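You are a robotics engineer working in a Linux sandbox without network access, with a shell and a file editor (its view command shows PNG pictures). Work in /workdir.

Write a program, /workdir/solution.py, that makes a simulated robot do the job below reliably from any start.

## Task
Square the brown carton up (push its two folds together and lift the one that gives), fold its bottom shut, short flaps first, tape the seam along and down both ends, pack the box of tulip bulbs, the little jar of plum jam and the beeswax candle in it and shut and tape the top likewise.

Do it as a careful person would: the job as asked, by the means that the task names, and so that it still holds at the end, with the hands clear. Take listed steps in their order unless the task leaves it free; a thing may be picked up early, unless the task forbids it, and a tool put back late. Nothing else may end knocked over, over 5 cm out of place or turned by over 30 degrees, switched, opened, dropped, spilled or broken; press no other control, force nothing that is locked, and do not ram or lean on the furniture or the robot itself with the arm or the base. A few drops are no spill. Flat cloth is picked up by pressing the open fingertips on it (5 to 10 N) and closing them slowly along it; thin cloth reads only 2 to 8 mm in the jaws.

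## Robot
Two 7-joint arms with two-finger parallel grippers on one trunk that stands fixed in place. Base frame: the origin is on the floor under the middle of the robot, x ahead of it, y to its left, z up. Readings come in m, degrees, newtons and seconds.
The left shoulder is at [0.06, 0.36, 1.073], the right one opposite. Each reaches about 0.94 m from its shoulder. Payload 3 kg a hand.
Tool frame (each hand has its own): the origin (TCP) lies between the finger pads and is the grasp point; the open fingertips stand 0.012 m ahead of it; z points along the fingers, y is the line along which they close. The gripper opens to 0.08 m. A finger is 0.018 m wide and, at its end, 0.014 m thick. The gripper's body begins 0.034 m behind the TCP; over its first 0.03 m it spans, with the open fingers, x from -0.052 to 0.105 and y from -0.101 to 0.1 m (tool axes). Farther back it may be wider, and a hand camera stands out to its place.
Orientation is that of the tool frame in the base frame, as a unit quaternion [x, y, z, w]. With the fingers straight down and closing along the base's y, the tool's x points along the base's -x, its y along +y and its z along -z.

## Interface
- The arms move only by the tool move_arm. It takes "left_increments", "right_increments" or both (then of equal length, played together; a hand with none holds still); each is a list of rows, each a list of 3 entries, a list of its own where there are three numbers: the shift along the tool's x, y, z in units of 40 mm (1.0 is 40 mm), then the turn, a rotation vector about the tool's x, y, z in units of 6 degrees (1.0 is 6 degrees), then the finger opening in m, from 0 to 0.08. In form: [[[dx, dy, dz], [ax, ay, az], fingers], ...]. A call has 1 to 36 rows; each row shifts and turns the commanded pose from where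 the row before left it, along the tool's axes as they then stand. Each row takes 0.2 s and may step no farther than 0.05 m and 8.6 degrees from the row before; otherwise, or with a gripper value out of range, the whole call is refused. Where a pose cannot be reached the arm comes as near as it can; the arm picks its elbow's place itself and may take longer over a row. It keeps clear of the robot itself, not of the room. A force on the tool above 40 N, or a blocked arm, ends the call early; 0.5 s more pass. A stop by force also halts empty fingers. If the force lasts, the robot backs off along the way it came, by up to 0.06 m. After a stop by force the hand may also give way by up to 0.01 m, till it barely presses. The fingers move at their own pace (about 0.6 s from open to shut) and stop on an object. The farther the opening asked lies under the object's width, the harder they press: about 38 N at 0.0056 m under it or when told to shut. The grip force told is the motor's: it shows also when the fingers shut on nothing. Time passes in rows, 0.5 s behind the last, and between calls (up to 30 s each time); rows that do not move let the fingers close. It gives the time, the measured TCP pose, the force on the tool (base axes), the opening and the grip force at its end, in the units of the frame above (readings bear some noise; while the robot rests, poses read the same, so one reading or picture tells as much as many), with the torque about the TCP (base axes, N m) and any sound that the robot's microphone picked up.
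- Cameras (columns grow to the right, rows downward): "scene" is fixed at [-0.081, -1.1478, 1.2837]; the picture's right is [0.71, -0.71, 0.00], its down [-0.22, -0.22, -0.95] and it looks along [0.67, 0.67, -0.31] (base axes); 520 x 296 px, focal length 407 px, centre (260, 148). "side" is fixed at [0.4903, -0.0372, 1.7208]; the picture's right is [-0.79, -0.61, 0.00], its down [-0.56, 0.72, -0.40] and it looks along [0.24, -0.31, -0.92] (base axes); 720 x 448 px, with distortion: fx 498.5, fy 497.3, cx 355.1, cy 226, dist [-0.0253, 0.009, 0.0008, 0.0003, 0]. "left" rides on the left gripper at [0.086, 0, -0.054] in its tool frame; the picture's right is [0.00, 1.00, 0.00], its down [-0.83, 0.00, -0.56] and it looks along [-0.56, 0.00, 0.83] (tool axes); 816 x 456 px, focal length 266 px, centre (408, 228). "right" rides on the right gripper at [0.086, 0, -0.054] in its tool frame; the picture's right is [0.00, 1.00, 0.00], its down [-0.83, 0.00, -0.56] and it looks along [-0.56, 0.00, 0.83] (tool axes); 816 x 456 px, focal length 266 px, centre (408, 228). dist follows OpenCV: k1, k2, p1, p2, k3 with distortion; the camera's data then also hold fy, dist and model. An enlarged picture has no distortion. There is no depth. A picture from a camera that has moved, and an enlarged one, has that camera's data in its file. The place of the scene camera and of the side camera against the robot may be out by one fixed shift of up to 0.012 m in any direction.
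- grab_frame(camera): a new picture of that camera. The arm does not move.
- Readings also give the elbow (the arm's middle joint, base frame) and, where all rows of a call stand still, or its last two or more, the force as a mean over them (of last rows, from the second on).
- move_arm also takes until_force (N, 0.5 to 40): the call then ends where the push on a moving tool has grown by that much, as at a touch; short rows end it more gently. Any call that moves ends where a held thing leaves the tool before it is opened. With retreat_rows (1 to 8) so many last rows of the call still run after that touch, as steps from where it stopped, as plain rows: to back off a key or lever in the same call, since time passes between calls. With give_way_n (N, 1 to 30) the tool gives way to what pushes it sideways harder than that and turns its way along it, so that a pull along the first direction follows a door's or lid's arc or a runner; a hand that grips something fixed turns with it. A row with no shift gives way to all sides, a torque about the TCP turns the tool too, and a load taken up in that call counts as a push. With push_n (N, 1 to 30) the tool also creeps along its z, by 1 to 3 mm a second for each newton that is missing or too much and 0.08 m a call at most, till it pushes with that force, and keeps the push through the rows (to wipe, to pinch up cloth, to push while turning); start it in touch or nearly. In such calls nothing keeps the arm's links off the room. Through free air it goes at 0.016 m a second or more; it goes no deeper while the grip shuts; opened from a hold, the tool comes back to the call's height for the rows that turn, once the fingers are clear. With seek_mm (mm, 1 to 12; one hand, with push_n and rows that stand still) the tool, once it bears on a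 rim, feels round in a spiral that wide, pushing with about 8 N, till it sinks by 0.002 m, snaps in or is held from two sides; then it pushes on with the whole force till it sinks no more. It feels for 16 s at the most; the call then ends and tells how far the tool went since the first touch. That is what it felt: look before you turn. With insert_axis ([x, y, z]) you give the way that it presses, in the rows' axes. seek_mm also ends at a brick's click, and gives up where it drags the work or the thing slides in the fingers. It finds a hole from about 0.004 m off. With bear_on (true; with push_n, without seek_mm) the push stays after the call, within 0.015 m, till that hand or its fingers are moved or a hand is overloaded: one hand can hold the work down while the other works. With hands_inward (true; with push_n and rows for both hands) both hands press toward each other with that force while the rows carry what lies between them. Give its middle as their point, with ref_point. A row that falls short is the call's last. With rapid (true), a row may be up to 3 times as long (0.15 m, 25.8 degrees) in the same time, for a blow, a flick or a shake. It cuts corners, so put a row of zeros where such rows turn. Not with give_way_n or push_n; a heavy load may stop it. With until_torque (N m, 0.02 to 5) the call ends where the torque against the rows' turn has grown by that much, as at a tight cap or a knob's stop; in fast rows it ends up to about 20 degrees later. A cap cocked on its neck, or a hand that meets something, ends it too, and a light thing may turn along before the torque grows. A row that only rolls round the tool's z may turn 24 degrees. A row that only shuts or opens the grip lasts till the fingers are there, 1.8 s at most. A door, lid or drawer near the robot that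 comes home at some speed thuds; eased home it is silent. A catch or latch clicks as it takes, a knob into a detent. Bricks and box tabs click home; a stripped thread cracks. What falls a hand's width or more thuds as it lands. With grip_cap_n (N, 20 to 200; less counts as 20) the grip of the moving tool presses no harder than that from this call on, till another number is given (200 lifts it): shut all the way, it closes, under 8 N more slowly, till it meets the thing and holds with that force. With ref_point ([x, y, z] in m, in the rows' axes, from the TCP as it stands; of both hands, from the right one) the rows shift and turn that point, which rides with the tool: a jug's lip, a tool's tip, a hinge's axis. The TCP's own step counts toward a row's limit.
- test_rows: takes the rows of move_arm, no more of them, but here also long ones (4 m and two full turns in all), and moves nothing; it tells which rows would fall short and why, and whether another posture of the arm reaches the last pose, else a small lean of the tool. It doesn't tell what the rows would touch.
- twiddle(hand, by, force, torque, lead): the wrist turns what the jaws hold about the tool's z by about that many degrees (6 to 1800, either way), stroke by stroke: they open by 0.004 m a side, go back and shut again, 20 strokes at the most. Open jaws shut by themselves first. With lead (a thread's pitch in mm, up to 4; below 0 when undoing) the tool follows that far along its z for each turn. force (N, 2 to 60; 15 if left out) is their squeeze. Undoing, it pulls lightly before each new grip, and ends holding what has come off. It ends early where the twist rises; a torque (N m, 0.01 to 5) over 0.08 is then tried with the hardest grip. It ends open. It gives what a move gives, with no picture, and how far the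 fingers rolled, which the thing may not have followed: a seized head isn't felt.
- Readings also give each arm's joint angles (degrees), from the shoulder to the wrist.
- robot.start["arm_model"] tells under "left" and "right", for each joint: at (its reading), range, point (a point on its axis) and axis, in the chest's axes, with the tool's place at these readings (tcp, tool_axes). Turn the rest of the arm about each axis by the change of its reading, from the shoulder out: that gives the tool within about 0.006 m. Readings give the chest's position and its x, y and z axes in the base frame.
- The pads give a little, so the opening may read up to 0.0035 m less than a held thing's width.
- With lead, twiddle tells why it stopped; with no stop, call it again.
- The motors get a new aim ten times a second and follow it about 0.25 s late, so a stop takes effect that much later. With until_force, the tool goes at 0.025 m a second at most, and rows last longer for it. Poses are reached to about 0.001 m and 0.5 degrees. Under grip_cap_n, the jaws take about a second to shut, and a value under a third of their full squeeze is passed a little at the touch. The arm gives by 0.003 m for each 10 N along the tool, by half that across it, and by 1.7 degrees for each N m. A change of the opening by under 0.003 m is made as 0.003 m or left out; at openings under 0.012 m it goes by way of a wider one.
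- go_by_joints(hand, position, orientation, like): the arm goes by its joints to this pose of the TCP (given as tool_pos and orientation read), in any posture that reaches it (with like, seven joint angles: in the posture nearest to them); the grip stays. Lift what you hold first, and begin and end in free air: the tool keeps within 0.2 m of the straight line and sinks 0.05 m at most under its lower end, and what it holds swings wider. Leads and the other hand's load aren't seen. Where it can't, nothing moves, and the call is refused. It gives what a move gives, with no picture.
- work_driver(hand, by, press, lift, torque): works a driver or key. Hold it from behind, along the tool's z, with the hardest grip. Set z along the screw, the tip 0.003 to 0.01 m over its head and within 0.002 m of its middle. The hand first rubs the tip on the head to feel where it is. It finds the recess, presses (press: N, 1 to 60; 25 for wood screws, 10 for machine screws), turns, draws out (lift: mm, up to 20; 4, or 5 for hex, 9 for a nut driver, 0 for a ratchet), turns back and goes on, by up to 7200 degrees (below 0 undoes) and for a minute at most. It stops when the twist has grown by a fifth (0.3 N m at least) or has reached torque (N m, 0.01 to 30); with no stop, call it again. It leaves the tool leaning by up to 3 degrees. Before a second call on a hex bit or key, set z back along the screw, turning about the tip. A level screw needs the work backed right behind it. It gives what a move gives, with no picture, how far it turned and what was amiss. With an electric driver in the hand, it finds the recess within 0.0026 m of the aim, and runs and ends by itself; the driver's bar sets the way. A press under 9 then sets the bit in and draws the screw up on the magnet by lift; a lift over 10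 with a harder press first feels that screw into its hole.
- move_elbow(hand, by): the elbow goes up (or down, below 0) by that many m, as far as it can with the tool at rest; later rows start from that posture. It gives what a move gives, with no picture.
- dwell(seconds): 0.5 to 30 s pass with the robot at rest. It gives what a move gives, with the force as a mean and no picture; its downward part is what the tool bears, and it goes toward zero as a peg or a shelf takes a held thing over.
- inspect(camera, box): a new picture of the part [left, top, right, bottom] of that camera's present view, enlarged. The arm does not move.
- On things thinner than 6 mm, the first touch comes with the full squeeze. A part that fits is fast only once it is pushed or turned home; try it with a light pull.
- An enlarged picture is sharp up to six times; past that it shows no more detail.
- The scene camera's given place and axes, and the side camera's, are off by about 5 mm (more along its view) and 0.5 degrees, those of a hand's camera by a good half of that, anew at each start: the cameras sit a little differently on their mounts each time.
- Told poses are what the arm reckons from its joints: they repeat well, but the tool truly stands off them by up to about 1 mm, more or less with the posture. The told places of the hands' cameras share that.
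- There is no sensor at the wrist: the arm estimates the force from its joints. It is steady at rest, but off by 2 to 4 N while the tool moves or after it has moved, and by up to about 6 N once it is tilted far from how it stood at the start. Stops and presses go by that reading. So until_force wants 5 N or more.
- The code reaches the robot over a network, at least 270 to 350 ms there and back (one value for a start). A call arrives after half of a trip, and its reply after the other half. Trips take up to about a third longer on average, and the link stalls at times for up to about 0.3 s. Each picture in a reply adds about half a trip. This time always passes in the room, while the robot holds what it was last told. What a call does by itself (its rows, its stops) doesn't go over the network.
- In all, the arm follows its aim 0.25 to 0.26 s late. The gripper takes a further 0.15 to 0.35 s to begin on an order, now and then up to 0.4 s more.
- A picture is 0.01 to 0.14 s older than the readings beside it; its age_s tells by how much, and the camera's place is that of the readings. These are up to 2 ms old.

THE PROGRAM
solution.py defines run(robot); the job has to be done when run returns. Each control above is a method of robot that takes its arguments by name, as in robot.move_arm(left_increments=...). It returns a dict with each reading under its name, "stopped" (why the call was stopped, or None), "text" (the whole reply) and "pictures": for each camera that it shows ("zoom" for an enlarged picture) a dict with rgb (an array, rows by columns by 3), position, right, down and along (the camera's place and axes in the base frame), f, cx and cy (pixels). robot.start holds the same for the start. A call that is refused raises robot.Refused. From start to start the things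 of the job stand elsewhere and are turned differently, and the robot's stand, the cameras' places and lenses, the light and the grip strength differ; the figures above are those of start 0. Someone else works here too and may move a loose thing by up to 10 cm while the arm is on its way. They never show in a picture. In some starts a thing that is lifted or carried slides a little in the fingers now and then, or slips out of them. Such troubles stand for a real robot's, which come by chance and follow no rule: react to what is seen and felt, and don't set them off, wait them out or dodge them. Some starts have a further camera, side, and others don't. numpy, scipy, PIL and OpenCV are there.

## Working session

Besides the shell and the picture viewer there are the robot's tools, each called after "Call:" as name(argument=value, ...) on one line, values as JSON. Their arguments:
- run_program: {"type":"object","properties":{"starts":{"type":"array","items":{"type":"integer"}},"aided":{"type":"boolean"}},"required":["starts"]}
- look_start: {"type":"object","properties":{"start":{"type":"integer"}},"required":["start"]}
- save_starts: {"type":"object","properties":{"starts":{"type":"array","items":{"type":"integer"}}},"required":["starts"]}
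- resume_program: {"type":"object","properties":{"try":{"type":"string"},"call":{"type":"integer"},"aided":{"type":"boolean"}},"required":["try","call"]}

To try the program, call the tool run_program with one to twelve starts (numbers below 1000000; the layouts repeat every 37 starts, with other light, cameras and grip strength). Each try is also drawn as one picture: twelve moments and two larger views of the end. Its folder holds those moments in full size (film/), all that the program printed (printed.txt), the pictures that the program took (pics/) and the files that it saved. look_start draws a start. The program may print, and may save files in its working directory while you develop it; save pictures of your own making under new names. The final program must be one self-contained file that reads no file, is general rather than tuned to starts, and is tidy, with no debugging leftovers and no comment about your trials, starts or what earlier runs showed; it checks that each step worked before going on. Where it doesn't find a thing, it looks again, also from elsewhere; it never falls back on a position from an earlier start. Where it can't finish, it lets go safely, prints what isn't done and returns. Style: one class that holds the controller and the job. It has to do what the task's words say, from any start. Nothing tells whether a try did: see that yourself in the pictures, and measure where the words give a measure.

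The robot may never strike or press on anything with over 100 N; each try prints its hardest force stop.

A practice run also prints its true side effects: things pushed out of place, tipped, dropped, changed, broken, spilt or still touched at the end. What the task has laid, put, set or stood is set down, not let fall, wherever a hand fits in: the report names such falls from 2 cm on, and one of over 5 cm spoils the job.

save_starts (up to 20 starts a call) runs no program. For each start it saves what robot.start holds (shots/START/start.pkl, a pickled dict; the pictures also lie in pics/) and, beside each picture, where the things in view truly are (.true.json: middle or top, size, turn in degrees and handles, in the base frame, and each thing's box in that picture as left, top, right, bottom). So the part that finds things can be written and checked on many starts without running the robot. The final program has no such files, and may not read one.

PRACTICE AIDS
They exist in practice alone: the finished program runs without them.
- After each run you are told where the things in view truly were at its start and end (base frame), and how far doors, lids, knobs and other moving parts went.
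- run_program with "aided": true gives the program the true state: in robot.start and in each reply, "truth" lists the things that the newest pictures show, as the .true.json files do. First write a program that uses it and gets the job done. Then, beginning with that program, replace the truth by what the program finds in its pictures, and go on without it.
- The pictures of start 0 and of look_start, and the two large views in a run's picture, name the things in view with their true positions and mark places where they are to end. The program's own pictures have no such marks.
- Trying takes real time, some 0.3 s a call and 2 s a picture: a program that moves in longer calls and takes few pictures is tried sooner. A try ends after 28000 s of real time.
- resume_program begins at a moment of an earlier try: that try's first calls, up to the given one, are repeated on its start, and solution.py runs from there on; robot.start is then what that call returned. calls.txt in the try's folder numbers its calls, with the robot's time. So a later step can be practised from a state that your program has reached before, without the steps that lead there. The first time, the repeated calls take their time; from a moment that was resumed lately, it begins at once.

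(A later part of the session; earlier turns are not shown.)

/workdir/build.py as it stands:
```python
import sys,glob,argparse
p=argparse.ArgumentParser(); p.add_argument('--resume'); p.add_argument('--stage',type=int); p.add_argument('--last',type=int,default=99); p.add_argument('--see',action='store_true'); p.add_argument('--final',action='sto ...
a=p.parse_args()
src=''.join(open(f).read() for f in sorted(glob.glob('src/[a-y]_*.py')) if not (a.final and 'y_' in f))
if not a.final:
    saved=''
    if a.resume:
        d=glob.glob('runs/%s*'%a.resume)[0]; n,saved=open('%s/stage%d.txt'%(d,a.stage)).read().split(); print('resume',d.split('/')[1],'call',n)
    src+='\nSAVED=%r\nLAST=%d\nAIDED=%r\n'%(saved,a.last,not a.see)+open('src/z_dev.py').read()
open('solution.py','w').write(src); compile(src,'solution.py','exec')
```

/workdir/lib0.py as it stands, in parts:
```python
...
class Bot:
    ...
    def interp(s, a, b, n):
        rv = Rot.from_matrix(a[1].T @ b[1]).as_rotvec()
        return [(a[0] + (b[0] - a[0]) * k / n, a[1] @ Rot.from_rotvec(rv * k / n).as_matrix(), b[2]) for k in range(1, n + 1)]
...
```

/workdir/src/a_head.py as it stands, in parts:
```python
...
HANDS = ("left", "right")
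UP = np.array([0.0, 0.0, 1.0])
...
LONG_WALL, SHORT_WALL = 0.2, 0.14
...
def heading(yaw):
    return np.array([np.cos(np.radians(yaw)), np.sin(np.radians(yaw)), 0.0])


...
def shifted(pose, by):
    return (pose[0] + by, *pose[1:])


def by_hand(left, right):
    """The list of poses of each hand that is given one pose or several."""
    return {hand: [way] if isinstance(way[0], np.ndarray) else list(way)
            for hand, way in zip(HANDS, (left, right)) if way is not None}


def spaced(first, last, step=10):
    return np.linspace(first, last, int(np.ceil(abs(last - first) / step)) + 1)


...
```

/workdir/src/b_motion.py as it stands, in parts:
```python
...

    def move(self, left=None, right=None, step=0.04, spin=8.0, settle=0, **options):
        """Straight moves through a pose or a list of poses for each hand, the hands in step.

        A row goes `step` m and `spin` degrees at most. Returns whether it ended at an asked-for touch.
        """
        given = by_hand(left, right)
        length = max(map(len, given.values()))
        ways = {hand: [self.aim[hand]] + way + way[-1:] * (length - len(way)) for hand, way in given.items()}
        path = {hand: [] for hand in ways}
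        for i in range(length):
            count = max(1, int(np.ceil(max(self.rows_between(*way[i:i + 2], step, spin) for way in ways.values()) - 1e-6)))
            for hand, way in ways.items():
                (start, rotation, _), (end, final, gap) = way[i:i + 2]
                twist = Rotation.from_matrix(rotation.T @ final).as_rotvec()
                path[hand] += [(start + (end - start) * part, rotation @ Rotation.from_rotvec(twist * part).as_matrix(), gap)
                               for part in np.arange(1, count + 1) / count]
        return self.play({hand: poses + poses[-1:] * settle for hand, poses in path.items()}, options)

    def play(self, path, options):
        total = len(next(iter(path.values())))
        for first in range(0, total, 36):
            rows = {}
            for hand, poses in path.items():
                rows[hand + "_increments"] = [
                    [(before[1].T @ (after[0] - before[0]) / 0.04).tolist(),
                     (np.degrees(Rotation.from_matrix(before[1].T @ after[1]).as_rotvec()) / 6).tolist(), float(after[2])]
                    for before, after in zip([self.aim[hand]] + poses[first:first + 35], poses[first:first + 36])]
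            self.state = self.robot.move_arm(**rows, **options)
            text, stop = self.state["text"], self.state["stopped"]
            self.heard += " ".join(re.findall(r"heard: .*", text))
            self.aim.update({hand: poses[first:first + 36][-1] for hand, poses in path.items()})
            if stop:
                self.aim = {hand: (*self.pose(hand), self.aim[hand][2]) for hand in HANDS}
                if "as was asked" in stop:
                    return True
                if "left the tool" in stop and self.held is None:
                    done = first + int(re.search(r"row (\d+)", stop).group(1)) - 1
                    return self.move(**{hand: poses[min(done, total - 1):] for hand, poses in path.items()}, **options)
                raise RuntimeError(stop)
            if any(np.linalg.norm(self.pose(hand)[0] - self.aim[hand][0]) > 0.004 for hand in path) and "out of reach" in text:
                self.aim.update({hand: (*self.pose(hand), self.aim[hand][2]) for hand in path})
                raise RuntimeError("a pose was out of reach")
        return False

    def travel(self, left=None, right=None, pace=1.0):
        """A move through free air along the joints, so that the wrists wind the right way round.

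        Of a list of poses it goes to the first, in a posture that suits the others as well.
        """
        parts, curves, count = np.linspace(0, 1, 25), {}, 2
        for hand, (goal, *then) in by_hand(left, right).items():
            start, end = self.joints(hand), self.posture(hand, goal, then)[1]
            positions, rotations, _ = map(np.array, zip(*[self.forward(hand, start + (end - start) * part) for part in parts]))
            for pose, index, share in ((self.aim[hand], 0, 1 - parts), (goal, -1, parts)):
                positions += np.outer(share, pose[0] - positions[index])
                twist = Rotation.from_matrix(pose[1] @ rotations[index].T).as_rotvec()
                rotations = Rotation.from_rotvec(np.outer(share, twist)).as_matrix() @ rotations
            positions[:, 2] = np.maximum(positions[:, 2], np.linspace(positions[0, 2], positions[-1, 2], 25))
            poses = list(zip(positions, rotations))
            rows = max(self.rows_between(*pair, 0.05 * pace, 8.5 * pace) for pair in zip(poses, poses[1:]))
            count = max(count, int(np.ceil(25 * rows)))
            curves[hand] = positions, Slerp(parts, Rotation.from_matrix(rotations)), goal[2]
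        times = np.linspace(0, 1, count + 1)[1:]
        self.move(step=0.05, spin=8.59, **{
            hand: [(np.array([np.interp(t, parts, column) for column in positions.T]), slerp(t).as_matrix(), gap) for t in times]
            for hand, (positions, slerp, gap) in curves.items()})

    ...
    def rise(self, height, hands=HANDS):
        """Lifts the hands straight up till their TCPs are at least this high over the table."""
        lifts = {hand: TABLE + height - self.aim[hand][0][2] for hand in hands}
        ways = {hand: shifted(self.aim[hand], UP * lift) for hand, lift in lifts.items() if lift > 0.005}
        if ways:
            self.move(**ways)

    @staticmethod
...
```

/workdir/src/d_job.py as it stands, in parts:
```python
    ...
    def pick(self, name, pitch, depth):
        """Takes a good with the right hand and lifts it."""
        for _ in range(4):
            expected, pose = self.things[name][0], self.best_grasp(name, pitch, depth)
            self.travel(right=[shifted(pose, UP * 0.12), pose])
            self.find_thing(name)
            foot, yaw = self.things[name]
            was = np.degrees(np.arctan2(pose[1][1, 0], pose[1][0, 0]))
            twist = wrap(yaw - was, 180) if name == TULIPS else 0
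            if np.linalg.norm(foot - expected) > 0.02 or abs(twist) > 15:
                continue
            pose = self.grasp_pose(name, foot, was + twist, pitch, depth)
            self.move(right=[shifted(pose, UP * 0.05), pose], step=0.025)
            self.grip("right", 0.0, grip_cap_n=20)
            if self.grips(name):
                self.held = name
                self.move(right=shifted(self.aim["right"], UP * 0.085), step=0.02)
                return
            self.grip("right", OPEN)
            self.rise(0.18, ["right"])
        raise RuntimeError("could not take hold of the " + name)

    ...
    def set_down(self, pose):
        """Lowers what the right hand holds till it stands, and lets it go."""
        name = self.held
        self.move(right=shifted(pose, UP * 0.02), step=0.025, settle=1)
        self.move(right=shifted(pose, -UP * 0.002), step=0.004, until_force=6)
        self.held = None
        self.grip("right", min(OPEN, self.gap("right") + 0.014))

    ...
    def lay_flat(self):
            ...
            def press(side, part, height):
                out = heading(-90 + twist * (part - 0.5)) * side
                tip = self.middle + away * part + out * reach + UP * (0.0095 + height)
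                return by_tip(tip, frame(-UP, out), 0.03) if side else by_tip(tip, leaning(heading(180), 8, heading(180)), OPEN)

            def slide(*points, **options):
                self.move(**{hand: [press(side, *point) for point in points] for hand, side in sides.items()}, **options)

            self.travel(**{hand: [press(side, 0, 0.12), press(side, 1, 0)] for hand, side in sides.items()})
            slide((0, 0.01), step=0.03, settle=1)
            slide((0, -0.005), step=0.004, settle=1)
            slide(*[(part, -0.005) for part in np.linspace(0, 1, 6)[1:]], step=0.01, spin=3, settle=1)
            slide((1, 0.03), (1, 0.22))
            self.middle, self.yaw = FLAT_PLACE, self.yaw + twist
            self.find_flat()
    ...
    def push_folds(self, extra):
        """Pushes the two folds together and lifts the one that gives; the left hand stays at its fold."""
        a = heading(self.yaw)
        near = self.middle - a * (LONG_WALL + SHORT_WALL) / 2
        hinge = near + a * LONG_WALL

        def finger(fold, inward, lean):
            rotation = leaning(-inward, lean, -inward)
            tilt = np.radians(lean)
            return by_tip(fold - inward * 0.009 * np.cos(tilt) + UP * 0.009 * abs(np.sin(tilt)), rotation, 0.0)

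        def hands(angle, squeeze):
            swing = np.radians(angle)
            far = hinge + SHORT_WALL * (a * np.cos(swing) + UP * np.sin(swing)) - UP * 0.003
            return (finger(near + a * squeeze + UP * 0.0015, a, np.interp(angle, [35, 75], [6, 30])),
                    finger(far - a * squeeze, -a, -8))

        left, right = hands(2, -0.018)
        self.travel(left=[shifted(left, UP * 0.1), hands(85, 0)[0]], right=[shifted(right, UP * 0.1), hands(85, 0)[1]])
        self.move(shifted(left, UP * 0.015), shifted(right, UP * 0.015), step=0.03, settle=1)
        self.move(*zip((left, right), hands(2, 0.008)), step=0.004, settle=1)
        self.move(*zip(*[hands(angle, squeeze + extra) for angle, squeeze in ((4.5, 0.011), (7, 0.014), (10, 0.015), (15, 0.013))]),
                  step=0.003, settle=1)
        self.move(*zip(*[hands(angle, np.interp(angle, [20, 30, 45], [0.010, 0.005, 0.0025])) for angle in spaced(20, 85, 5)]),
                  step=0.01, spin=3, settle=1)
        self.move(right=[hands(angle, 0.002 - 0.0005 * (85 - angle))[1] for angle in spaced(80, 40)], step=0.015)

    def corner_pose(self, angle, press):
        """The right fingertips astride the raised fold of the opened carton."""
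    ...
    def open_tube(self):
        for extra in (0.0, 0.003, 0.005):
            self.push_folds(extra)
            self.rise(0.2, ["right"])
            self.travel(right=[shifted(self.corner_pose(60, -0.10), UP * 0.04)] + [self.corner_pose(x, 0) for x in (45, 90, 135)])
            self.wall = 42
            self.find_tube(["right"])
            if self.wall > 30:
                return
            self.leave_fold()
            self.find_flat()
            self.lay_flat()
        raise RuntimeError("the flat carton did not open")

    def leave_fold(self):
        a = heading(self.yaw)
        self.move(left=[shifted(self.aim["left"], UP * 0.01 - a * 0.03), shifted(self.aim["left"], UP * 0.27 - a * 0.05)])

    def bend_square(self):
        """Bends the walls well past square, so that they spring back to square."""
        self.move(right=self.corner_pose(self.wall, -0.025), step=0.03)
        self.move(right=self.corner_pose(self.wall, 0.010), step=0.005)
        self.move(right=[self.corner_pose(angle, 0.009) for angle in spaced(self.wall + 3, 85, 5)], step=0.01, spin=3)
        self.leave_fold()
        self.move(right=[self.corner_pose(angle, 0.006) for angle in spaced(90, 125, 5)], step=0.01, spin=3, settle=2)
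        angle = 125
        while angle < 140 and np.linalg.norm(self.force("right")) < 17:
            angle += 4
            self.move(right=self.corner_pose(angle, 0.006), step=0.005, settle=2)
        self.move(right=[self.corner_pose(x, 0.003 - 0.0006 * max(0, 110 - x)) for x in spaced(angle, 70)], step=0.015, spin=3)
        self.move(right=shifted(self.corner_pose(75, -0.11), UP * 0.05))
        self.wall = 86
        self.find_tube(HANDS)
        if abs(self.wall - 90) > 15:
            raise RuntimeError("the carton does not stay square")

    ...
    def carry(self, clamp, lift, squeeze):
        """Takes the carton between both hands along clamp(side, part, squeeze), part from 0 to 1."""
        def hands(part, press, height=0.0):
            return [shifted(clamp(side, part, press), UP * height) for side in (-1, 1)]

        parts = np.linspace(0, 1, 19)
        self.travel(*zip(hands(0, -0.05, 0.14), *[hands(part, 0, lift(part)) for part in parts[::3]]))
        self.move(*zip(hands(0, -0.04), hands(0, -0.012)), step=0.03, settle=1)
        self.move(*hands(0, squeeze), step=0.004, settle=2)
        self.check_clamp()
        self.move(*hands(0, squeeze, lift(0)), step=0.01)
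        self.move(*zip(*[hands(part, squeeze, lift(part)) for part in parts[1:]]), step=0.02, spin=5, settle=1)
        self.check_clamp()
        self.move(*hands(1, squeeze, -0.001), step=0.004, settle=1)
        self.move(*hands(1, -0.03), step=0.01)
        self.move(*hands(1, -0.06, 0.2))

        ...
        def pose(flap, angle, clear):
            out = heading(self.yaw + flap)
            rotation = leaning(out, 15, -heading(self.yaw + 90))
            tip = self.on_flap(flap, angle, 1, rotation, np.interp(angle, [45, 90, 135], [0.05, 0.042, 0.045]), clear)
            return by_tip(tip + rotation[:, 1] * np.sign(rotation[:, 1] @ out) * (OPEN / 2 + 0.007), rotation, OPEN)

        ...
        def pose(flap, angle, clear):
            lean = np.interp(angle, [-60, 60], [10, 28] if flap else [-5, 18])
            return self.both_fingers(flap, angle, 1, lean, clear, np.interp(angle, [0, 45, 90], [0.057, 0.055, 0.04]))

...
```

```bash
cd /workdir && ./lg - '' 300 | grep -A2 -E 'RES|stage' | grep -v -e '--' | sed 's/_run_code>open_tube//;s/>>.*//' | cut -c1-150 | awk 'NR%3!=2'; ./lg - '' 400 | grep -c TXT;  ./lg - '' 400 | grep TXT | head -5
```

```text
=== stage 3 open_tube call 37 real 0
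#39 t87  |L p(677 10 798) F(2 0 0) g0.0 |R p(679 -384 800) F(0 -0 -0) g0.0 
RES (6, 1, -8, 2, 10): 14N/2.0/t2 17N/2.0/t2 21N/2.0/t2 25N/6.2/t0 Lz 783.3 Fz 2 1
#46 t100  |L p(677 10 800) F(2 0 1) g0.0 |R p(678 -383 800) F(1 -2 0) g0.0 
RES (6, 2.5, -8, 2, 10): 11N/2.0/t2 14N/2.0/t2 18N/2.1/t2 23N/2.1/t2 26N/2.1/t2 30N/2.1/t2 33N/6.3/t0 Lz 785.4 Fz 4 2
#56 t116  |L p(677 12 798) F(0 -2 -0) g0.0 |R p(679 -381 800) F(-0 -0 0) g0.0 
RES (0, 1, 0, 2, 10): 13N/2.0/t1 15N/2.0/t1 19N/2.0/t1 23N/2.0/t1 27N/5.0/t0 Lz 782.6 Fz 3 1
#64 t130  |L p(678 13 800) F(3 1 0) g0.0 |R p(680 -380 799) F(0 -1 1) g0.0 
RES (6, 1, 0, 2, 10): 13N/2.0/t1 16N/2.0/t1 19N/4.2/t0 23N/4.4/t0 26N/4.4/t0 30N/4.4/t0 34N/4.3/t0 Lz 785.1 Fz 5 1
#74 t147  |L p(679 14 800) F(1 1 -2) g0.0 |R p(680 -381 803) F(0 -1 0) g0.0 
RES (6, 1, 8, 5, 10): 11N/2.1/t2 15N/5.9/t0 Lz 785.1 Fz 2 0
#79 t157  |L p(679 16 801) F(2 -0 -0) g0.0 |R p(680 -381 803) F(0 -2 1) g0.0 
RES (6, 1, 15, 3, 10): 13N/2.1/t2 15N/6.4/t0 Lz 785.1 Fz 0 1
#84 t168  |L p(678 14 800) F(1 -1 -1) g0.0 |R p(680 -376 800) F(1 -2 1) g0.0 
RES (-8, 1, -8, 2, 10): 13N/2.0/t2 17N/2.0/t2 20N/2.0/t2 24N/2.1/t2 28N/2.1/t2 31N/2.1/t2 35N/2.1/t2 Lz 785.7 Fz 5 3
#94 t185  |L p(677 15 802) F(3 0 1) g0.0 |R p(678 -377 804) F(0 -2 1) g0.0 
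RES (-8, 1, 8, 5, 10): 15N/6.2/t0 Lz 786.9 Fz 3 -0
#98 t194  |L p(678 20 802) F(3 1 -0) g0.0 |R p(680 -376 804) F(-1 -2 -0) g0.0 
RES (12, 0.5, 8, 5, 10): 6N/2.0/t2 8N/2.0/t2 10N/2.1/t2 11N/2.1/t2 13N/2.1/t2 12N/2.1/t2 12N/2.0/t2 Lz 791.9 Fz 9 -0
#108 t211  |L p(677 65 802) F(4 -1 -1) g0.0 |R p(679 -327 801) F(1 -0 0) g0.0 
RES (6, 1, -8, 2, 20): 14N/2.1/t3 18N/2.1/t3 21N/2.1/t3 25N/2.1/t3 28N/10.6/t0 Lz 785.2 Fz 2 2
#116 t226  |L p(677 65 802) F(2 0 -1) g0.0 |R p(679 -328 804) F(-1 -2 0) g0.0 
RES (6, 1, 8, 5, 20): 12N/10.4/t0 Lz 785.9 Fz -0 1
#120 t236  |L p(677 67 802) F(0 -0 1) g0.0 |R p(679 -323 800) F(0 -1 1) g0.0 
RES (0, 1, 0, 2, 20): 14N/2.0/t3 18N/2.0/t3 21N/2.0/t3 24N/2.1/t3 27N/8.9/t0 Lz 786.3 Fz 5 2
#128 t251  |L p(678 70 802) F(3 -1 1) g0.0 |R p(680 -320 801) F(2 -1 1) g0.0 
RES (6, 1, -8, 2, 10): 4N/2.0/t2 5N/2.0/t2 8N/2.0/t2 8N/2.0/t2 8N/2.0/t2 7N/2.0/t2 10N/2.0/t2 Lz 791.4 Fz 8 1
=== end 137
0
```

```bash
cd /workdir && rm src/y_exp.py && python3 - <<'E'
p='src/b_motion.py'; s=open(p).read()
s=s.replace("""    def move(self, left=None, right=None, step=0.04, spin=8.0, settle=0, **options):
        \"\"\"Straight moves through a pose or a list of poses for each hand, the hands in step.

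        A row goes `step` m and `spin` degrees at most. Returns whether it ended at an asked-for touch.
        \"\"\"""","""    def move(self, left=None, right=None, step=0.04, spin=8.0, settle=0, slack=0.004, **options):
        \"\"\"Straight moves through a pose or a list of poses for each hand, the hands in step.

        A row goes `step` m and `spin` degrees at most, and a stretched arm may fall short by `slack`.
        Returns whether it ended at an asked-for touch.
        \"\"\"""")
s=s.replace("for hand, poses in path.items()}, options)\n\n    def play(self, path, options):","for hand, poses in path.items()}, slack, options)\n\n    def play(self, path, slack, options):")
s=s.replace("""            if any(np.linalg.norm(self.pose(hand)[0] - self.aim[hand][0]) > 0.004 for hand in path) and "out of reach" in text:
                self.aim.update({hand: (*self.pose(hand), self.aim[hand][2]) for hand in path})
                raise RuntimeError("a pose was out of reach")
        return False
""","""            if "out of reach" in text:
                short = max(np.linalg.norm(self.pose(hand)[0] - self.aim[hand][0]) for hand in path)
                self.take_stock([hand for hand in path if hand + " hand out of reach" in text])
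                if short > slack:
                    raise RuntimeError("a pose was out of reach")
        return False

    def take_stock(self, hands):
        \"\"\"Counts further moves from where the hands really are.\"\"\"
        self.aim.update({hand: (*self.pose(hand), self.aim[hand][2]) for hand in hands})

    def hover(self, left=None, right=None, step=0.03, **options):
        \"\"\"A move that ends at rest in free air.\"\"\"
        self.move(left, right, step, settle=1, **options)
        self.take_stock(by_hand(left, right))
""")
s=s.replace("self.aim = {hand: (*self.pose(hand), self.aim[hand][2]) for hand in HANDS}\n                if \"as was","self.take_stock(HANDS)\n                if \"as was")
s=s.replace("        self.move(step=0.05, spin=8.59, **{","        self.hover(step=0.05, spin=8.59, slack=0.03, **{")
s=s.replace("            self.move(**ways)\n","            self.move(**ways, slack=0.1)\n")
open(p,'w').write(s)
p='src/d_job.py'; s=open(p).read()
s=s.replace("""            def slide(*points, **options):
                self.move(**{hand: [press(side, *point) for point in points] for hand, side in sides.items()}, **options)

            self.travel(**{hand: [press(side, 0, 0.12), press(side, 1, 0)] for hand, side in sides.items()})
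            slide((0, 0.01), step=0.03, settle=1)
            slide((0, -0.005), step=0.004, settle=1)
            slide(*[(part, -0.005) for part in np.linspace(0, 1, 6)[1:]], step=0.01, spin=3, settle=1)
            slide((1, 0.03), (1, 0.22))
""","""            def hands(*points):
                return {hand: [press(side, *point) for point in points] for hand, side in sides.items()}

            self.travel(**hands((0, 0.12), (1, 0)))
            self.hover(**hands((0, 0.01)))
            self.move(**hands((0, -0.005)), step=0.004, settle=1)
            self.move(**hands(*[(part, -0.005) for part in np.linspace(0, 1, 6)[1:]]), step=0.01, spin=3, settle=1)
            self.move(**hands((1, 0.03), (1, 0.12)), slack=0.05)
            self.rise(0.24, ["right"])
""")
s=s.replace("""            far = hinge + SHORT_WALL * (a * np.cos(swing) + UP * np.sin(swing)) - UP * 0.003
            return (finger(near + a * squeeze + UP * 0.0015, a, np.interp(angle, [35, 75], [6, 30])),
                    finger(far - a * squeeze, -a, -8))
""","""            far = hinge + SHORT_WALL * (a * np.cos(swing) + UP * np.sin(swing)) - UP * np.interp(angle, [25, 55], [0, 0.004])
            return (finger(near + a * squeeze + UP * 0.0007, a, np.interp(angle, [35, 75], [4, 30])),
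                    finger(far - a * squeeze, -a, np.interp(angle, [20, 45], [8, -8])))
""")
s=s.replace("""        self.move(shifted(left, UP * 0.015), shifted(right, UP * 0.015), step=0.03, settle=1)
        self.move(*zip((left, right), hands(2, 0.008)), step=0.004, settle=1)
        self.move(*zip(*[hands(angle, squeeze + extra) for angle, squeeze in ((4.5, 0.011), (7, 0.014), (10, 0.015), (15, 0.013))]),
""","""        self.hover(shifted(left, UP * 0.012), shifted(right, UP * 0.012))
        self.move(*zip((left, right), hands(2, 0.006)), step=0.004, settle=1)
        self.move(*zip(*[hands(angle, squeeze + extra) for angle, squeeze in ((6, 0.009), (10, 0.012), (15, 0.012))]),
""")
s=s.replace("self.move(right=[shifted(pose, UP * 0.05), pose], step=0.025)","self.hover(right=shifted(pose, UP * 0.05))\n            self.move(right=pose, step=0.02)")
s=s.replace("self.move(right=shifted(pose, UP * 0.02), step=0.025, settle=1)","self.hover(right=shifted(pose, UP * 0.02), step=0.025)")
s=s.replace("self.move(*zip(hands(0, -0.04), hands(0, -0.012)), step=0.03, settle=1)","self.hover(*zip(hands(0, -0.04), hands(0, -0.012)))")
open(p,'w').write(s)
E
python3 build.py --resume 049_start3 --stage 3
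```

```text
resume 049_start3 call 37
```

Call:
resume_program(try="049_start3", call=37, aided=true)

```text
start 3: the program ran to its end; ended at 141 s after 24 calls; force stops 0; side effects: none; picture: runs/053_start3/film.png
truly, at the start (base frame, m): brown carton middle [0.711, -0.308, 0.772], turned -47.0 degrees; box of tulip bulbs middle [0.587, 0.0, 0.791], turned -97.0 degrees; brown carton inside top [0.681, -0.337, 0.843], turned -47.0 degrees; little jar of plum jam middle [0.675, -0.534, 0.804], turned -92.0 degrees; beeswax candle middle [0.702, -0.065, 0.797], turned -111.0 degrees; brown carton left bottom flap middle [0.632, -0.341, 0.778], turned to 0.0 degrees (shut 90.0, open 0.0); brown carton front bottom flap middle [0.65, -0.366, 0.772], turned to 0.0 degrees (shut 90.0, open 0.0); brown carton left top flap middle [0.749, -0.231, 0.778], turned to 0.0 degrees (shut 90.0, open 0.0); brown carton left wall middle [0.69, -0.286, 0.778], turned to 2.0 degrees (shut 90.0, open 0.0); brown carton front top flap middle [0.772, -0.25, 0.772], turned to 0.0 degrees (shut 90.0, open 0.0); brown carton back bottom flap middle [0.747, -0.467, 0.781], turned to 0.0 degrees (shut 90.0, open 0.0); teal tape gun middle [0.731, -0.666, 0.799], turned 6.0 degrees; brown carton back wall middle [0.807, -0.41, 0.781], turned to 178.0 degrees (shut 90.0, open 0.0); checked napkin middle [0.969, 0.066, 0.807], its own corners [[1.05, -0.029, 0.783], [0.895, 0.105, 0.775], [1.008, 0.147, 0.775], [1.03, 0.123, 0.775]], 23% lying open
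truly, at the end (base frame, m): brown carton middle [0.675, -0.03, 0.772], turned -90.0 degrees; box of tulip bulbs middle [0.58, -0.54, 0.791], turned 135.0 degrees; brown carton inside top [0.633, -0.03, 0.843], turned -90.0 degrees; little jar of plum jam middle [0.675, -0.534, 0.804], turned -92.0 degrees; beeswax candle middle [0.73, -0.561, 0.797], turned 114.0 degrees; brown carton left wall middle [0.675, 0.01, 0.81], turned to 29.6 degrees (shut 90.0, open 0.0); brown carton left top flap middle [0.755, 0.01, 0.81], turned to 0.4 degrees (shut 90.0, open 0.0); brown carton left bottom flap middle [0.595, 0.01, 0.81], turned to 0.0 degrees (shut 90.0, open 0.0); brown carton back wall middle [0.674, -0.152, 0.845], turned to 150.4 degrees (shut 90.0, open 0.0); brown carton right wall middle [0.674, -0.192, 0.807], turned to 29.6 degrees (shut 90.0, open 0.0); brown carton back top flap middle [0.758, -0.152, 0.845], turned to 0.0 degrees (shut 90.0, open 0.0); brown carton right top flap middle [0.754, -0.192, 0.807], turned to -0.0 degrees (shut 90.0, open 0.0); brown carton back bottom flap middle [0.591, -0.152, 0.844], turned to 0.5 degrees (shut 90.0, open 0.0); brown carton right bottom flap middle [0.594, -0.192, 0.806], turned to -0.1 degrees (shut 90.0, open 0.0); brown carton front top flap middle [0.759, -0.03, 0.772], turned to 0.0 degrees (shut 90.0, open 0.0); brown carton front bottom flap middle [0.591, -0.03, 0.772], turned to 0.0 degrees (shut 90.0, open 0.0)
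truly, parts that move: brown carton left bottom flap turns from 90 (shut) to 0 (open) degrees: 0 at the start, 0 to 0 on the way, 0 at the end; brown carton front bottom flap turns from 90 (shut) to 0 (open) degrees: 0 at the start, 0 to 0 on the way, 0 at the end; brown carton left top flap turns from 90 (shut) to 0 (open) degrees: 0 at the start, 0 to 0.4 on the way, 0.4 at the end; brown carton left wall turns from 90 (shut) to 0 (open) degrees: 2 at the start, 2 to 87.3 on the way, 29.6 at the end; brown carton front top flap turns from 90 (shut) to 0 (open) degrees: 0 at the start, 0 to 0 on the way, 0 at the end; brown carton back bottom flap turns from 90 (shut) to 0 (open) degrees: 0 at the start, 0 to 0.5 on the way, 0.5 at the end; brown carton back wall turns from 90 (shut) to 0 (open) degrees: 178 at the start, 92.7 to 178 on the way, 150.4 at the end; brown carton right bottom flap turns from 90 (shut) to 0 (open) degrees: -0.1 at the start, -0.1 to -0.1 on the way, -0.1 at the end
```

```bash
cd /workdir && ./lg - '/t-1/d' 230
```

```text
04:41
runs/053_start3
=== stage 3 open_tube call 37 real 0
#38 t85 travel>hover |L p(677 9 883) F(2 -0 0) g0.0 |R p(678 -388 888) F(0 -1 1) g0.0 >> (677 -119 772) y-90.0 t0 w2 b[0 -0 0 0]
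#39 t87 push_folds>hover |L p(677 8 795) F(2 -0 0) g0.0 |R p(677 -388 800) F(-0 -0 0) g0.0 >> (677 -119 772) y-90.0 t0 w2 b[0 -0 0 0]
#40 t90 open_tube>push_folds |L p(678 -9 783) F(3 12 3) g0.0 |R p(677 -369 789) F(0 -13 0) g0.0 >> (677 -118 772) y-90.0 t0 w2 b[0 -0 0 0]
#41 t94 open_tube>push_folds |L p(680 -10 783) F(1 23 4) g0.0 |R p(678 -364 823) F(2 -22 4) g0.0 >> (679 -119 772) y-90.0 t0 w16 b[0 -0 0 0]
#42 t100 open_tube>push_folds |L p(679 -2 785) F(2 12 -0) g0.0 |R p(679 -239 926) F(-2 -11 13) g0.0 >> (678 -119 776) y-90.0 t3 w87 b[0 -0 0 0]
#43 t103 open_tube>push_folds |R p(677 -353 871) F(-0 -0 -0) g0.0 >> (677 -123 772) y-90.0 t0 w34 b[0 -0 0 0]
#44 t104 open_tube>rise |R p(677 -354 970) F(-1 -0 0) g0.0 >> (677 -123 772) y-90.0 t0 w34 b[0 -0 0 0]
#45 t108 travel>hover |R p(677 -372 986) F(-0 -3 0) g24.0 >> (677 -123 772) y-90.0 t0 w34 b[0 -0 0 0]
=== stage 4 bend_square call 46 real 28
#47 t111 _run_code>bend_square |R p(677 -348 856) F(-0 -3 -0) g24.0 >> (677 -123 772) y-90.0 t0 w34 b[0 -0 0 0]
#48 t114 _run_code>bend_square |R p(677 -318 848) F(-0 -9 3) g24.6 >> (677 -114 772) y-90.0 t0 w32 b[0 -0 0 0]
#49 t119 _run_code>bend_square |R p(678 -236 915) F(-0 -10 8) g27.8 >> (678 -120 772) y-90.0 t0 w84 b[0 -0 0 0]
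#50 t121 bend_square>leave_fold |L p(677 34 934) F(4 -2 0) g0.0 STOP row 5 (right hand): the held thing left the tool; the commanded pose is now the >> (675 -34 772) y-90.0 t0 w35 b[0 -0 0 0]
#51 t122 bend_square>leave_fold |L p(677 43 1056) F(4 -1 1) g0.0 >> (675 -34 772) y-90.0 t0 w35 b[0 -0 0 0]
#52 t127 _run_code>bend_square |R p(677 -144 892) F(-0 -1 -0) g25.0 >> (675 -34 772) y-90.0 t0 w35 b[0 -0 0 0]
#53 t128 _run_code>bend_square |R p(677 -137 886) F(0 -2 0) g25.0 >> (675 -34 772) y-90.0 t0 w35 b[0 -0 0 0]
#54 t130 _run_code>bend_square |R p(677 -129 880) F(0 -2 -1) g25.0 >> (675 -34 772) y-90.0 t0 w35 b[0 -0 0 0]
#55 t132 _run_code>bend_square |R p(677 -122 874) F(0 -1 -1) g25.0 >> (675 -33 772) y-90.0 t0 w32 b[0 -0 0 0]
#56 t133 _run_code>bend_square |R p(677 -116 867) F(0 -0 0) g25.0 >> (675 -30 772) y-90.0 t0 w30 b[0 -0 0 0]
#57 t137 _run_code>bend_square |R p(678 -288 919) F(-0 -2 0) g25.0 >> (675 -30 772) y-90.0 t0 w30 b[0 -0 0 0]
#58 t139 _run_code>bend_square |R p(678 -348 1027) F(0 -3 -1) g25.0 >> (675 -30 772) y-90.0 t0 w30 b[0 -0 0 0]
FAILED the carton does not stay square [-12.4, 26.0, 39.9, 98.0, 14.5, 50.2, -75.3] [-9.0, 20.5, -3.0, 102.5, 49.9, 77.1, -32.6]
```

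```bash
cd /workdir && for r in 019 020; do sed -n '/^Z = /,$p' runs/${r}_start0/solution.py; sed 's/b\[LRFB.*//;s/T([^)]*)//g' runs/${r}_start0/log.txt | cut -c1-200; done
```

```text
Z = A([0, 0, 1.0])
def go(b):
    robot=b.robot; b.show=True
    c=b.T("brown carton"); yaw=np.radians(c["yaw"]); a=A([np.cos(yaw),np.sin(yaw),0]); C=A([*c["centre"][:2],0.77]); bb=np.cross(Z,a)
    g=0.024
    def pose(al,pre):
        x=np.radians(al); t=np.radians(np.interp(al,[38,60,90,120,170],[35,35,48,62,85]))
        z=-a*np.cos(t)-Z*np.sin(t); bis=-a*np.cos(x/2)-Z*np.sin(x/2)
        depth=g/2/np.tan(x/2)-0.0035/np.sin(x/2)
        return C+0.1*a+Z*0.0035+0.14*(a*np.cos(x)+Z*np.sin(x))+bis*(depth+pre)-z*0.012, frame(z,-bb), g
    b.move(right=[(b.cmd["right"][0]+Z*0.06+a*0.03,None),pose(49,-0.05),pose(49,-0.01)],v=0.03,tag="at")
    b.move(right=pose(49,0.012),v=0.005,tag="in")
    for als in ([55,60],[65,70,75,80,85]):
        b.move(right=[pose(x,np.interp(x,[50,85],[0.012,0.010])) for x in als],v=0.01,w=3,tag="arc%d"%als[-1],hold=2)
    b.move(left=[(b.cmd["left"][0]-a*0.03+Z*0.01,None),(b.cmd["left"][0]-a*0.05+Z*0.25,None)],tag="Laway")
    for als in ([90,95,100],[105,110,115,120],[125,130,135,140],[145,150,155,160]):
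        r=b.move(right=[pose(x,0.006) for x in als],v=0.01,w=3,tag="arc%d"%als[-1],hold=2)
        if np.linalg.norm(b.force("right"))>20: break
    b.look("scene",C+Z*0.07,0.2)
    e=als[-1]
    b.move(right=[pose(x,0.003-0.0006*max(0,110-x)) for x in np.arange(e,69,-10)],v=0.015,w=3,tag="back")
    b.shift("right",Z*0.06+a*0.05,v=0.01,tag="release")
    b.take(robot.dwell(seconds=2)); b.log("dwell",[])
#1 t85 at |R p(653 -391 882) e(1 1 -0) F(1.2 -2.2 0.5)  g24.0 >> ton(683 -200 772) y-99.0 t0 wall 49 
#2 t87 in |R p(656 -377 878) e(1 -5 4) F(-1.3 -10.6 7.7)  g24.8 >> ton(685 -194 772) y-99.0 t0 wall 48 
#3 t89 arc60 |R p(659 -359 891) e(1 -3 2) F(-0.1 -8.6 1.9)  g27.0 >> ton(685 -194 772) y-99.0 t0 wall 58 
#4 t93 arc85 |R p(669 -309 918) e(2 -3 8)/0.7 F(0.1 -1.2 -0.4)  g23.8 STOP row 12 (right hand): the held thing left the tool; the commanded >> ton(686 -197 772) y-99.0 t0 wall 85 
ABORT arc85 [13.2, 63.4, 24.3, 72.0, 16.6, 39.1, -88.2] [-16.7, 24.0, 13.0, 114.7, 53.1, 51.8, -33.4]
Z = A([0, 0, 1.0])
Z = A([0, 0, 1.0])
def go(b):
    robot=b.robot; b.show=True
    c=b.T("brown carton"); yaw=np.radians(c["yaw"]); a=A([np.cos(yaw),np.sin(yaw),0]); C=A([*c["centre"][:2],0.77]); bb=np.cross(Z,a)
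    g=0.024; b.g["right"]=g; b.g["left"]=0
    def pose(al,pre):
        x=np.radians(al); t=np.radians(np.interp(al,[38,60,90,120,170],[35,35,48,62,85]))
        z=-a*np.cos(t)-Z*np.sin(t); bis=-a*np.cos(x/2)-Z*np.sin(x/2)
        depth=g/2/np.tan(x/2)-0.0035/np.sin(x/2)
        return C+0.1*a+Z*0.0035+0.14*(a*np.cos(x)+Z*np.sin(x))+bis*(depth+pre)-z*0.012, frame(z,-bb), g
    b.move(right=pose(85,0.008),v=0.005,tag="in",soft=True)
    b.move(left=[(b.cmd["left"][0]-a*0.03+Z*0.01,None),(b.cmd["left"][0]-a*0.05+Z*0.25,None)],tag="Laway",soft=True)
    for als in ([90,95,100],[105,110,115,120],[125,130,135,140],[145,150,155,160],[165,170]):
        r=b.move(right=[pose(x,0.006) for x in als],v=0.01,w=3,tag="arc%d"%als[-1],hold=2,soft=True)
        if np.linalg.norm(b.force("right"))>20: break
    b.look("scene",C+Z*0.07,0.2)
    e=als[-1]
    b.move(right=[pose(x,0.003-0.0006*max(0,110-x)) for x in np.arange(e,69,-10)],v=0.015,w=3,tag="back",soft=True)
    b.shift("right",Z*0.06+a*0.05,v=0.01,tag="release",soft=True)
    b.take(robot.dwell(seconds=2)); b.log("dwell",[])
    b.look("scene",C+Z*0.07,0.2)
    b.take(robot.dwell(seconds=10)); b.log("dwell",[])
#1 t94 in |R p(669 -306 917) e(0 -2 6) F(0.2 -4.3 9.9)  g24.5 >> ton(686 -197 772) y-99.0 t0 wall 86 
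#2 t96 Laway |L p(712 -32 1037) e(0 0 0) F(0.7 -2.1 0.8)  g0.0 >> ton(686 -197 772) y-99.0 t0 wall 87 
#3 t99 arc100 |R p(675 -272 916) e(1 -0 4) F(1.8 -1.9 7.1)  g25.1 >> ton(686 -197 772) y-99.0 t0 wall 101 
#4 t101 arc120 |R p(678 -251 912) e(-4 -23 15)/5.5 F(0.8 -2.3 0.4)  g23.8 STOP row 4 (right hand): the held thing left the tool; the commanded  >> ton(686 -195 772) y-99.0 t0 wall 110 
#5 t104 arc140 |R p(690 -197 883) e(3 -5 14)/1.0 F(-4.5 -10.5 26.4)  g23.8 >> ton(691 -193 772) y-99.0 t0 wall 135 
#8 t109 back |R p(660 -360 918) e(0 -0 -1) F(3.2 0.8 -0.8)  g23.7 >> ton(687 -199 772) y-99.0 t0 wall 86 
#9 t111 release |R p(652 -410 977) e(-0 -0 -1) F(1.5 0.6 -1.6)  g23.7 >> ton(687 -199 772) y-99.0 t0 wall 86 
#10 t114 dwell >> ton(687 -199 772) y-99.0 t0 wall 86 
#12 t125 dwell >> ton(687 -199 772) y-99.0 t0 wall 86 
```

```bash
cd /workdir && python3 - <<'E'
p='src/d_job.py'; s=open(p).read()
s=s.replace("""        self.move(right=[self.corner_pose(angle, 0.009) for angle in spaced(self.wall + 3, 85, 5)], step=0.01, spin=3)
        self.leave_fold()
        self.move(right=[self.corner_pose(angle, 0.006) for angle in spaced(90, 125, 5)], step=0.01, spin=3, settle=2)
""","""        self.move(right=[self.corner_pose(angle, 0.008) for angle in spaced(self.wall + 3, 75, 5)], step=0.01, spin=3)
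        angles, backing = spaced(78, 108, 5), self.aim["left"]
        self.move([shifted(backing, -heading(self.yaw) * 0.0013 * (angle - 76)) for angle in angles],
                  [shifted(self.corner_pose(angle, 0.006), -UP * 0.002) for angle in angles], step=0.01, spin=3)
        self.leave_fold()
        self.move(right=[self.corner_pose(angle, 0.006) for angle in spaced(110, 125, 5)], step=0.01, spin=3, settle=2)
""")
s=s.replace("np.interp(angle, [20, 30, 45], [0.010, 0.005, 0.0025])","np.interp(angle, [20, 30, 45, 75, 85], [0.010, 0.005, 0.0025, 0.0025, 0])")
s=s.replace("if self.wall > 30:","if self.wall > 22:")
open(p,'w').write(s)
E
python3 build.py --resume 049_start3 --stage 3
```

```text
resume 049_start3 call 37
```

Call:
resume_program(try="049_start3", call=37, aided=true)

```text
start 3: the program ran to its end; ended at 401 s after 118 calls; force stops 0; side effects: none; picture: runs/054_start3/film.png
truly, at the start (base frame, m): brown carton middle [0.711, -0.308, 0.772], turned -47.0 degrees; box of tulip bulbs middle [0.587, 0.0, 0.791], turned -97.0 degrees; brown carton inside top [0.681, -0.337, 0.843], turned -47.0 degrees; little jar of plum jam middle [0.675, -0.534, 0.804], turned -92.0 degrees; beeswax candle middle [0.702, -0.065, 0.797], turned -111.0 degrees; brown carton left bottom flap middle [0.632, -0.341, 0.778], turned to 0.0 degrees (shut 90.0, open 0.0); brown carton front bottom flap middle [0.65, -0.366, 0.772], turned to 0.0 degrees (shut 90.0, open 0.0); brown carton left top flap middle [0.749, -0.231, 0.778], turned to 0.0 degrees (shut 90.0, open 0.0); brown carton left wall middle [0.69, -0.286, 0.778], turned to 2.0 degrees (shut 90.0, open 0.0); brown carton front top flap middle [0.772, -0.25,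 0.772], turned to 0.0 degrees (shut 90.0, open 0.0); brown carton back bottom flap middle [0.747, -0.467, 0.781], turned to 0.0 degrees (shut 90.0, open 0.0); teal tape gun middle [0.731, -0.666, 0.799], turned 6.0 degrees; brown carton back wall middle [0.807, -0.41, 0.781], turned to 178.0 degrees (shut 90.0, open 0.0); checked napkin middle [0.969, 0.066, 0.807], its own corners [[1.05, -0.029, 0.783], [0.895, 0.105, 0.775], [1.008, 0.147, 0.775], [1.03, 0.123, 0.775]], 23% lying open
truly, at the end (base frame, m): brown carton middle [0.62, -0.202, 0.82], turned 160.0 degrees; box of tulip bulbs middle [0.58, -0.54, 0.791], turned 135.0 degrees; brown carton inside top [0.644, -0.134, 0.778], turned 160.0 degrees; little jar of plum jam middle [0.675, -0.534, 0.804], turned -92.0 degrees; beeswax candle middle [0.73, -0.561, 0.797], turned 114.0 degrees; brown carton right top flap middle [0.55, -0.1, 0.9], turned to -0.0 degrees (shut 90.0, open 0.0); brown carton left top flap middle [0.742, -0.169, 0.9], turned to 0.4 degrees (shut 90.0, open 0.0); brown carton front top flap middle [0.61, -0.23, 0.886], turned to -59.5 degrees (shut 90.0, open 0.0); brown carton back top flap middle [0.683, -0.039, 0.887], turned to -58.5 degrees (shut 90.0, open 0.0); brown carton right wall middle [0.55, -0.1, 0.82], turned to 91.4 degrees (shut 90.0, open 0.0); brown carton left wall middle [0.742, -0.169, 0.82], turned to 91.4 degrees (shut 90.0, open 0.0); brown carton back wall middle [0.672, -0.068, 0.82], turned to 88.6 degrees (shut 90.0, open 0.0); brown carton right bottom flap middle [0.584, -0.113, 0.776], turned to 89.9 degrees (shut 90.0, open 0.0); brown carton left bottom flap middle [0.709, -0.156, 0.776], turned to 89.9 degrees (shut 90.0, open 0.0); brown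 carton front bottom flap middle [0.632, -0.168, 0.772], turned to 90.2 degrees (shut 90.0, open 0.0); brown carton back bottom flap middle [0.66, -0.101, 0.772], turned to 90.2 degrees (shut 90.0, open 0.0)
truly, parts that move: brown carton left bottom flap turns from 90 (shut) to 0 (open) degrees: 0 at the start, 0 to 131.3 on the way, 89.9 at the end; brown carton front bottom flap turns from 90 (shut) to 0 (open) degrees: 0 at the start, -0.5 to 90.4 on the way, 90.2 at the end; brown carton left top flap turns from 90 (shut) to 0 (open) degrees: 0 at the start, 0 to 0.4 on the way, 0.4 at the end; brown carton left wall turns from 90 (shut) to 0 (open) degrees: 2 at the start, 2 to 135 on the way, 91.4 at the end; brown carton front top flap turns from 90 (shut) to 0 (open) degrees: 0 at the start, -113 to 3.8 on the way, -59.5 at the end; brown carton back bottom flap turns from 90 (shut) to 0 (open) degrees: 0 at the start, -3.1 to 90.3 on the way, 90.2 at the end; brown carton back wall turns from 90 (shut) to 0 (open) degrees: 178 at the start, 45 to 178 on the way, 88.6 at the end; brown carton right bottom flap turns from 90 (shut) to 0 (open) degrees: -0.1 at the start, -0.1 to 129.8 on the way, 89.9 at the end
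```

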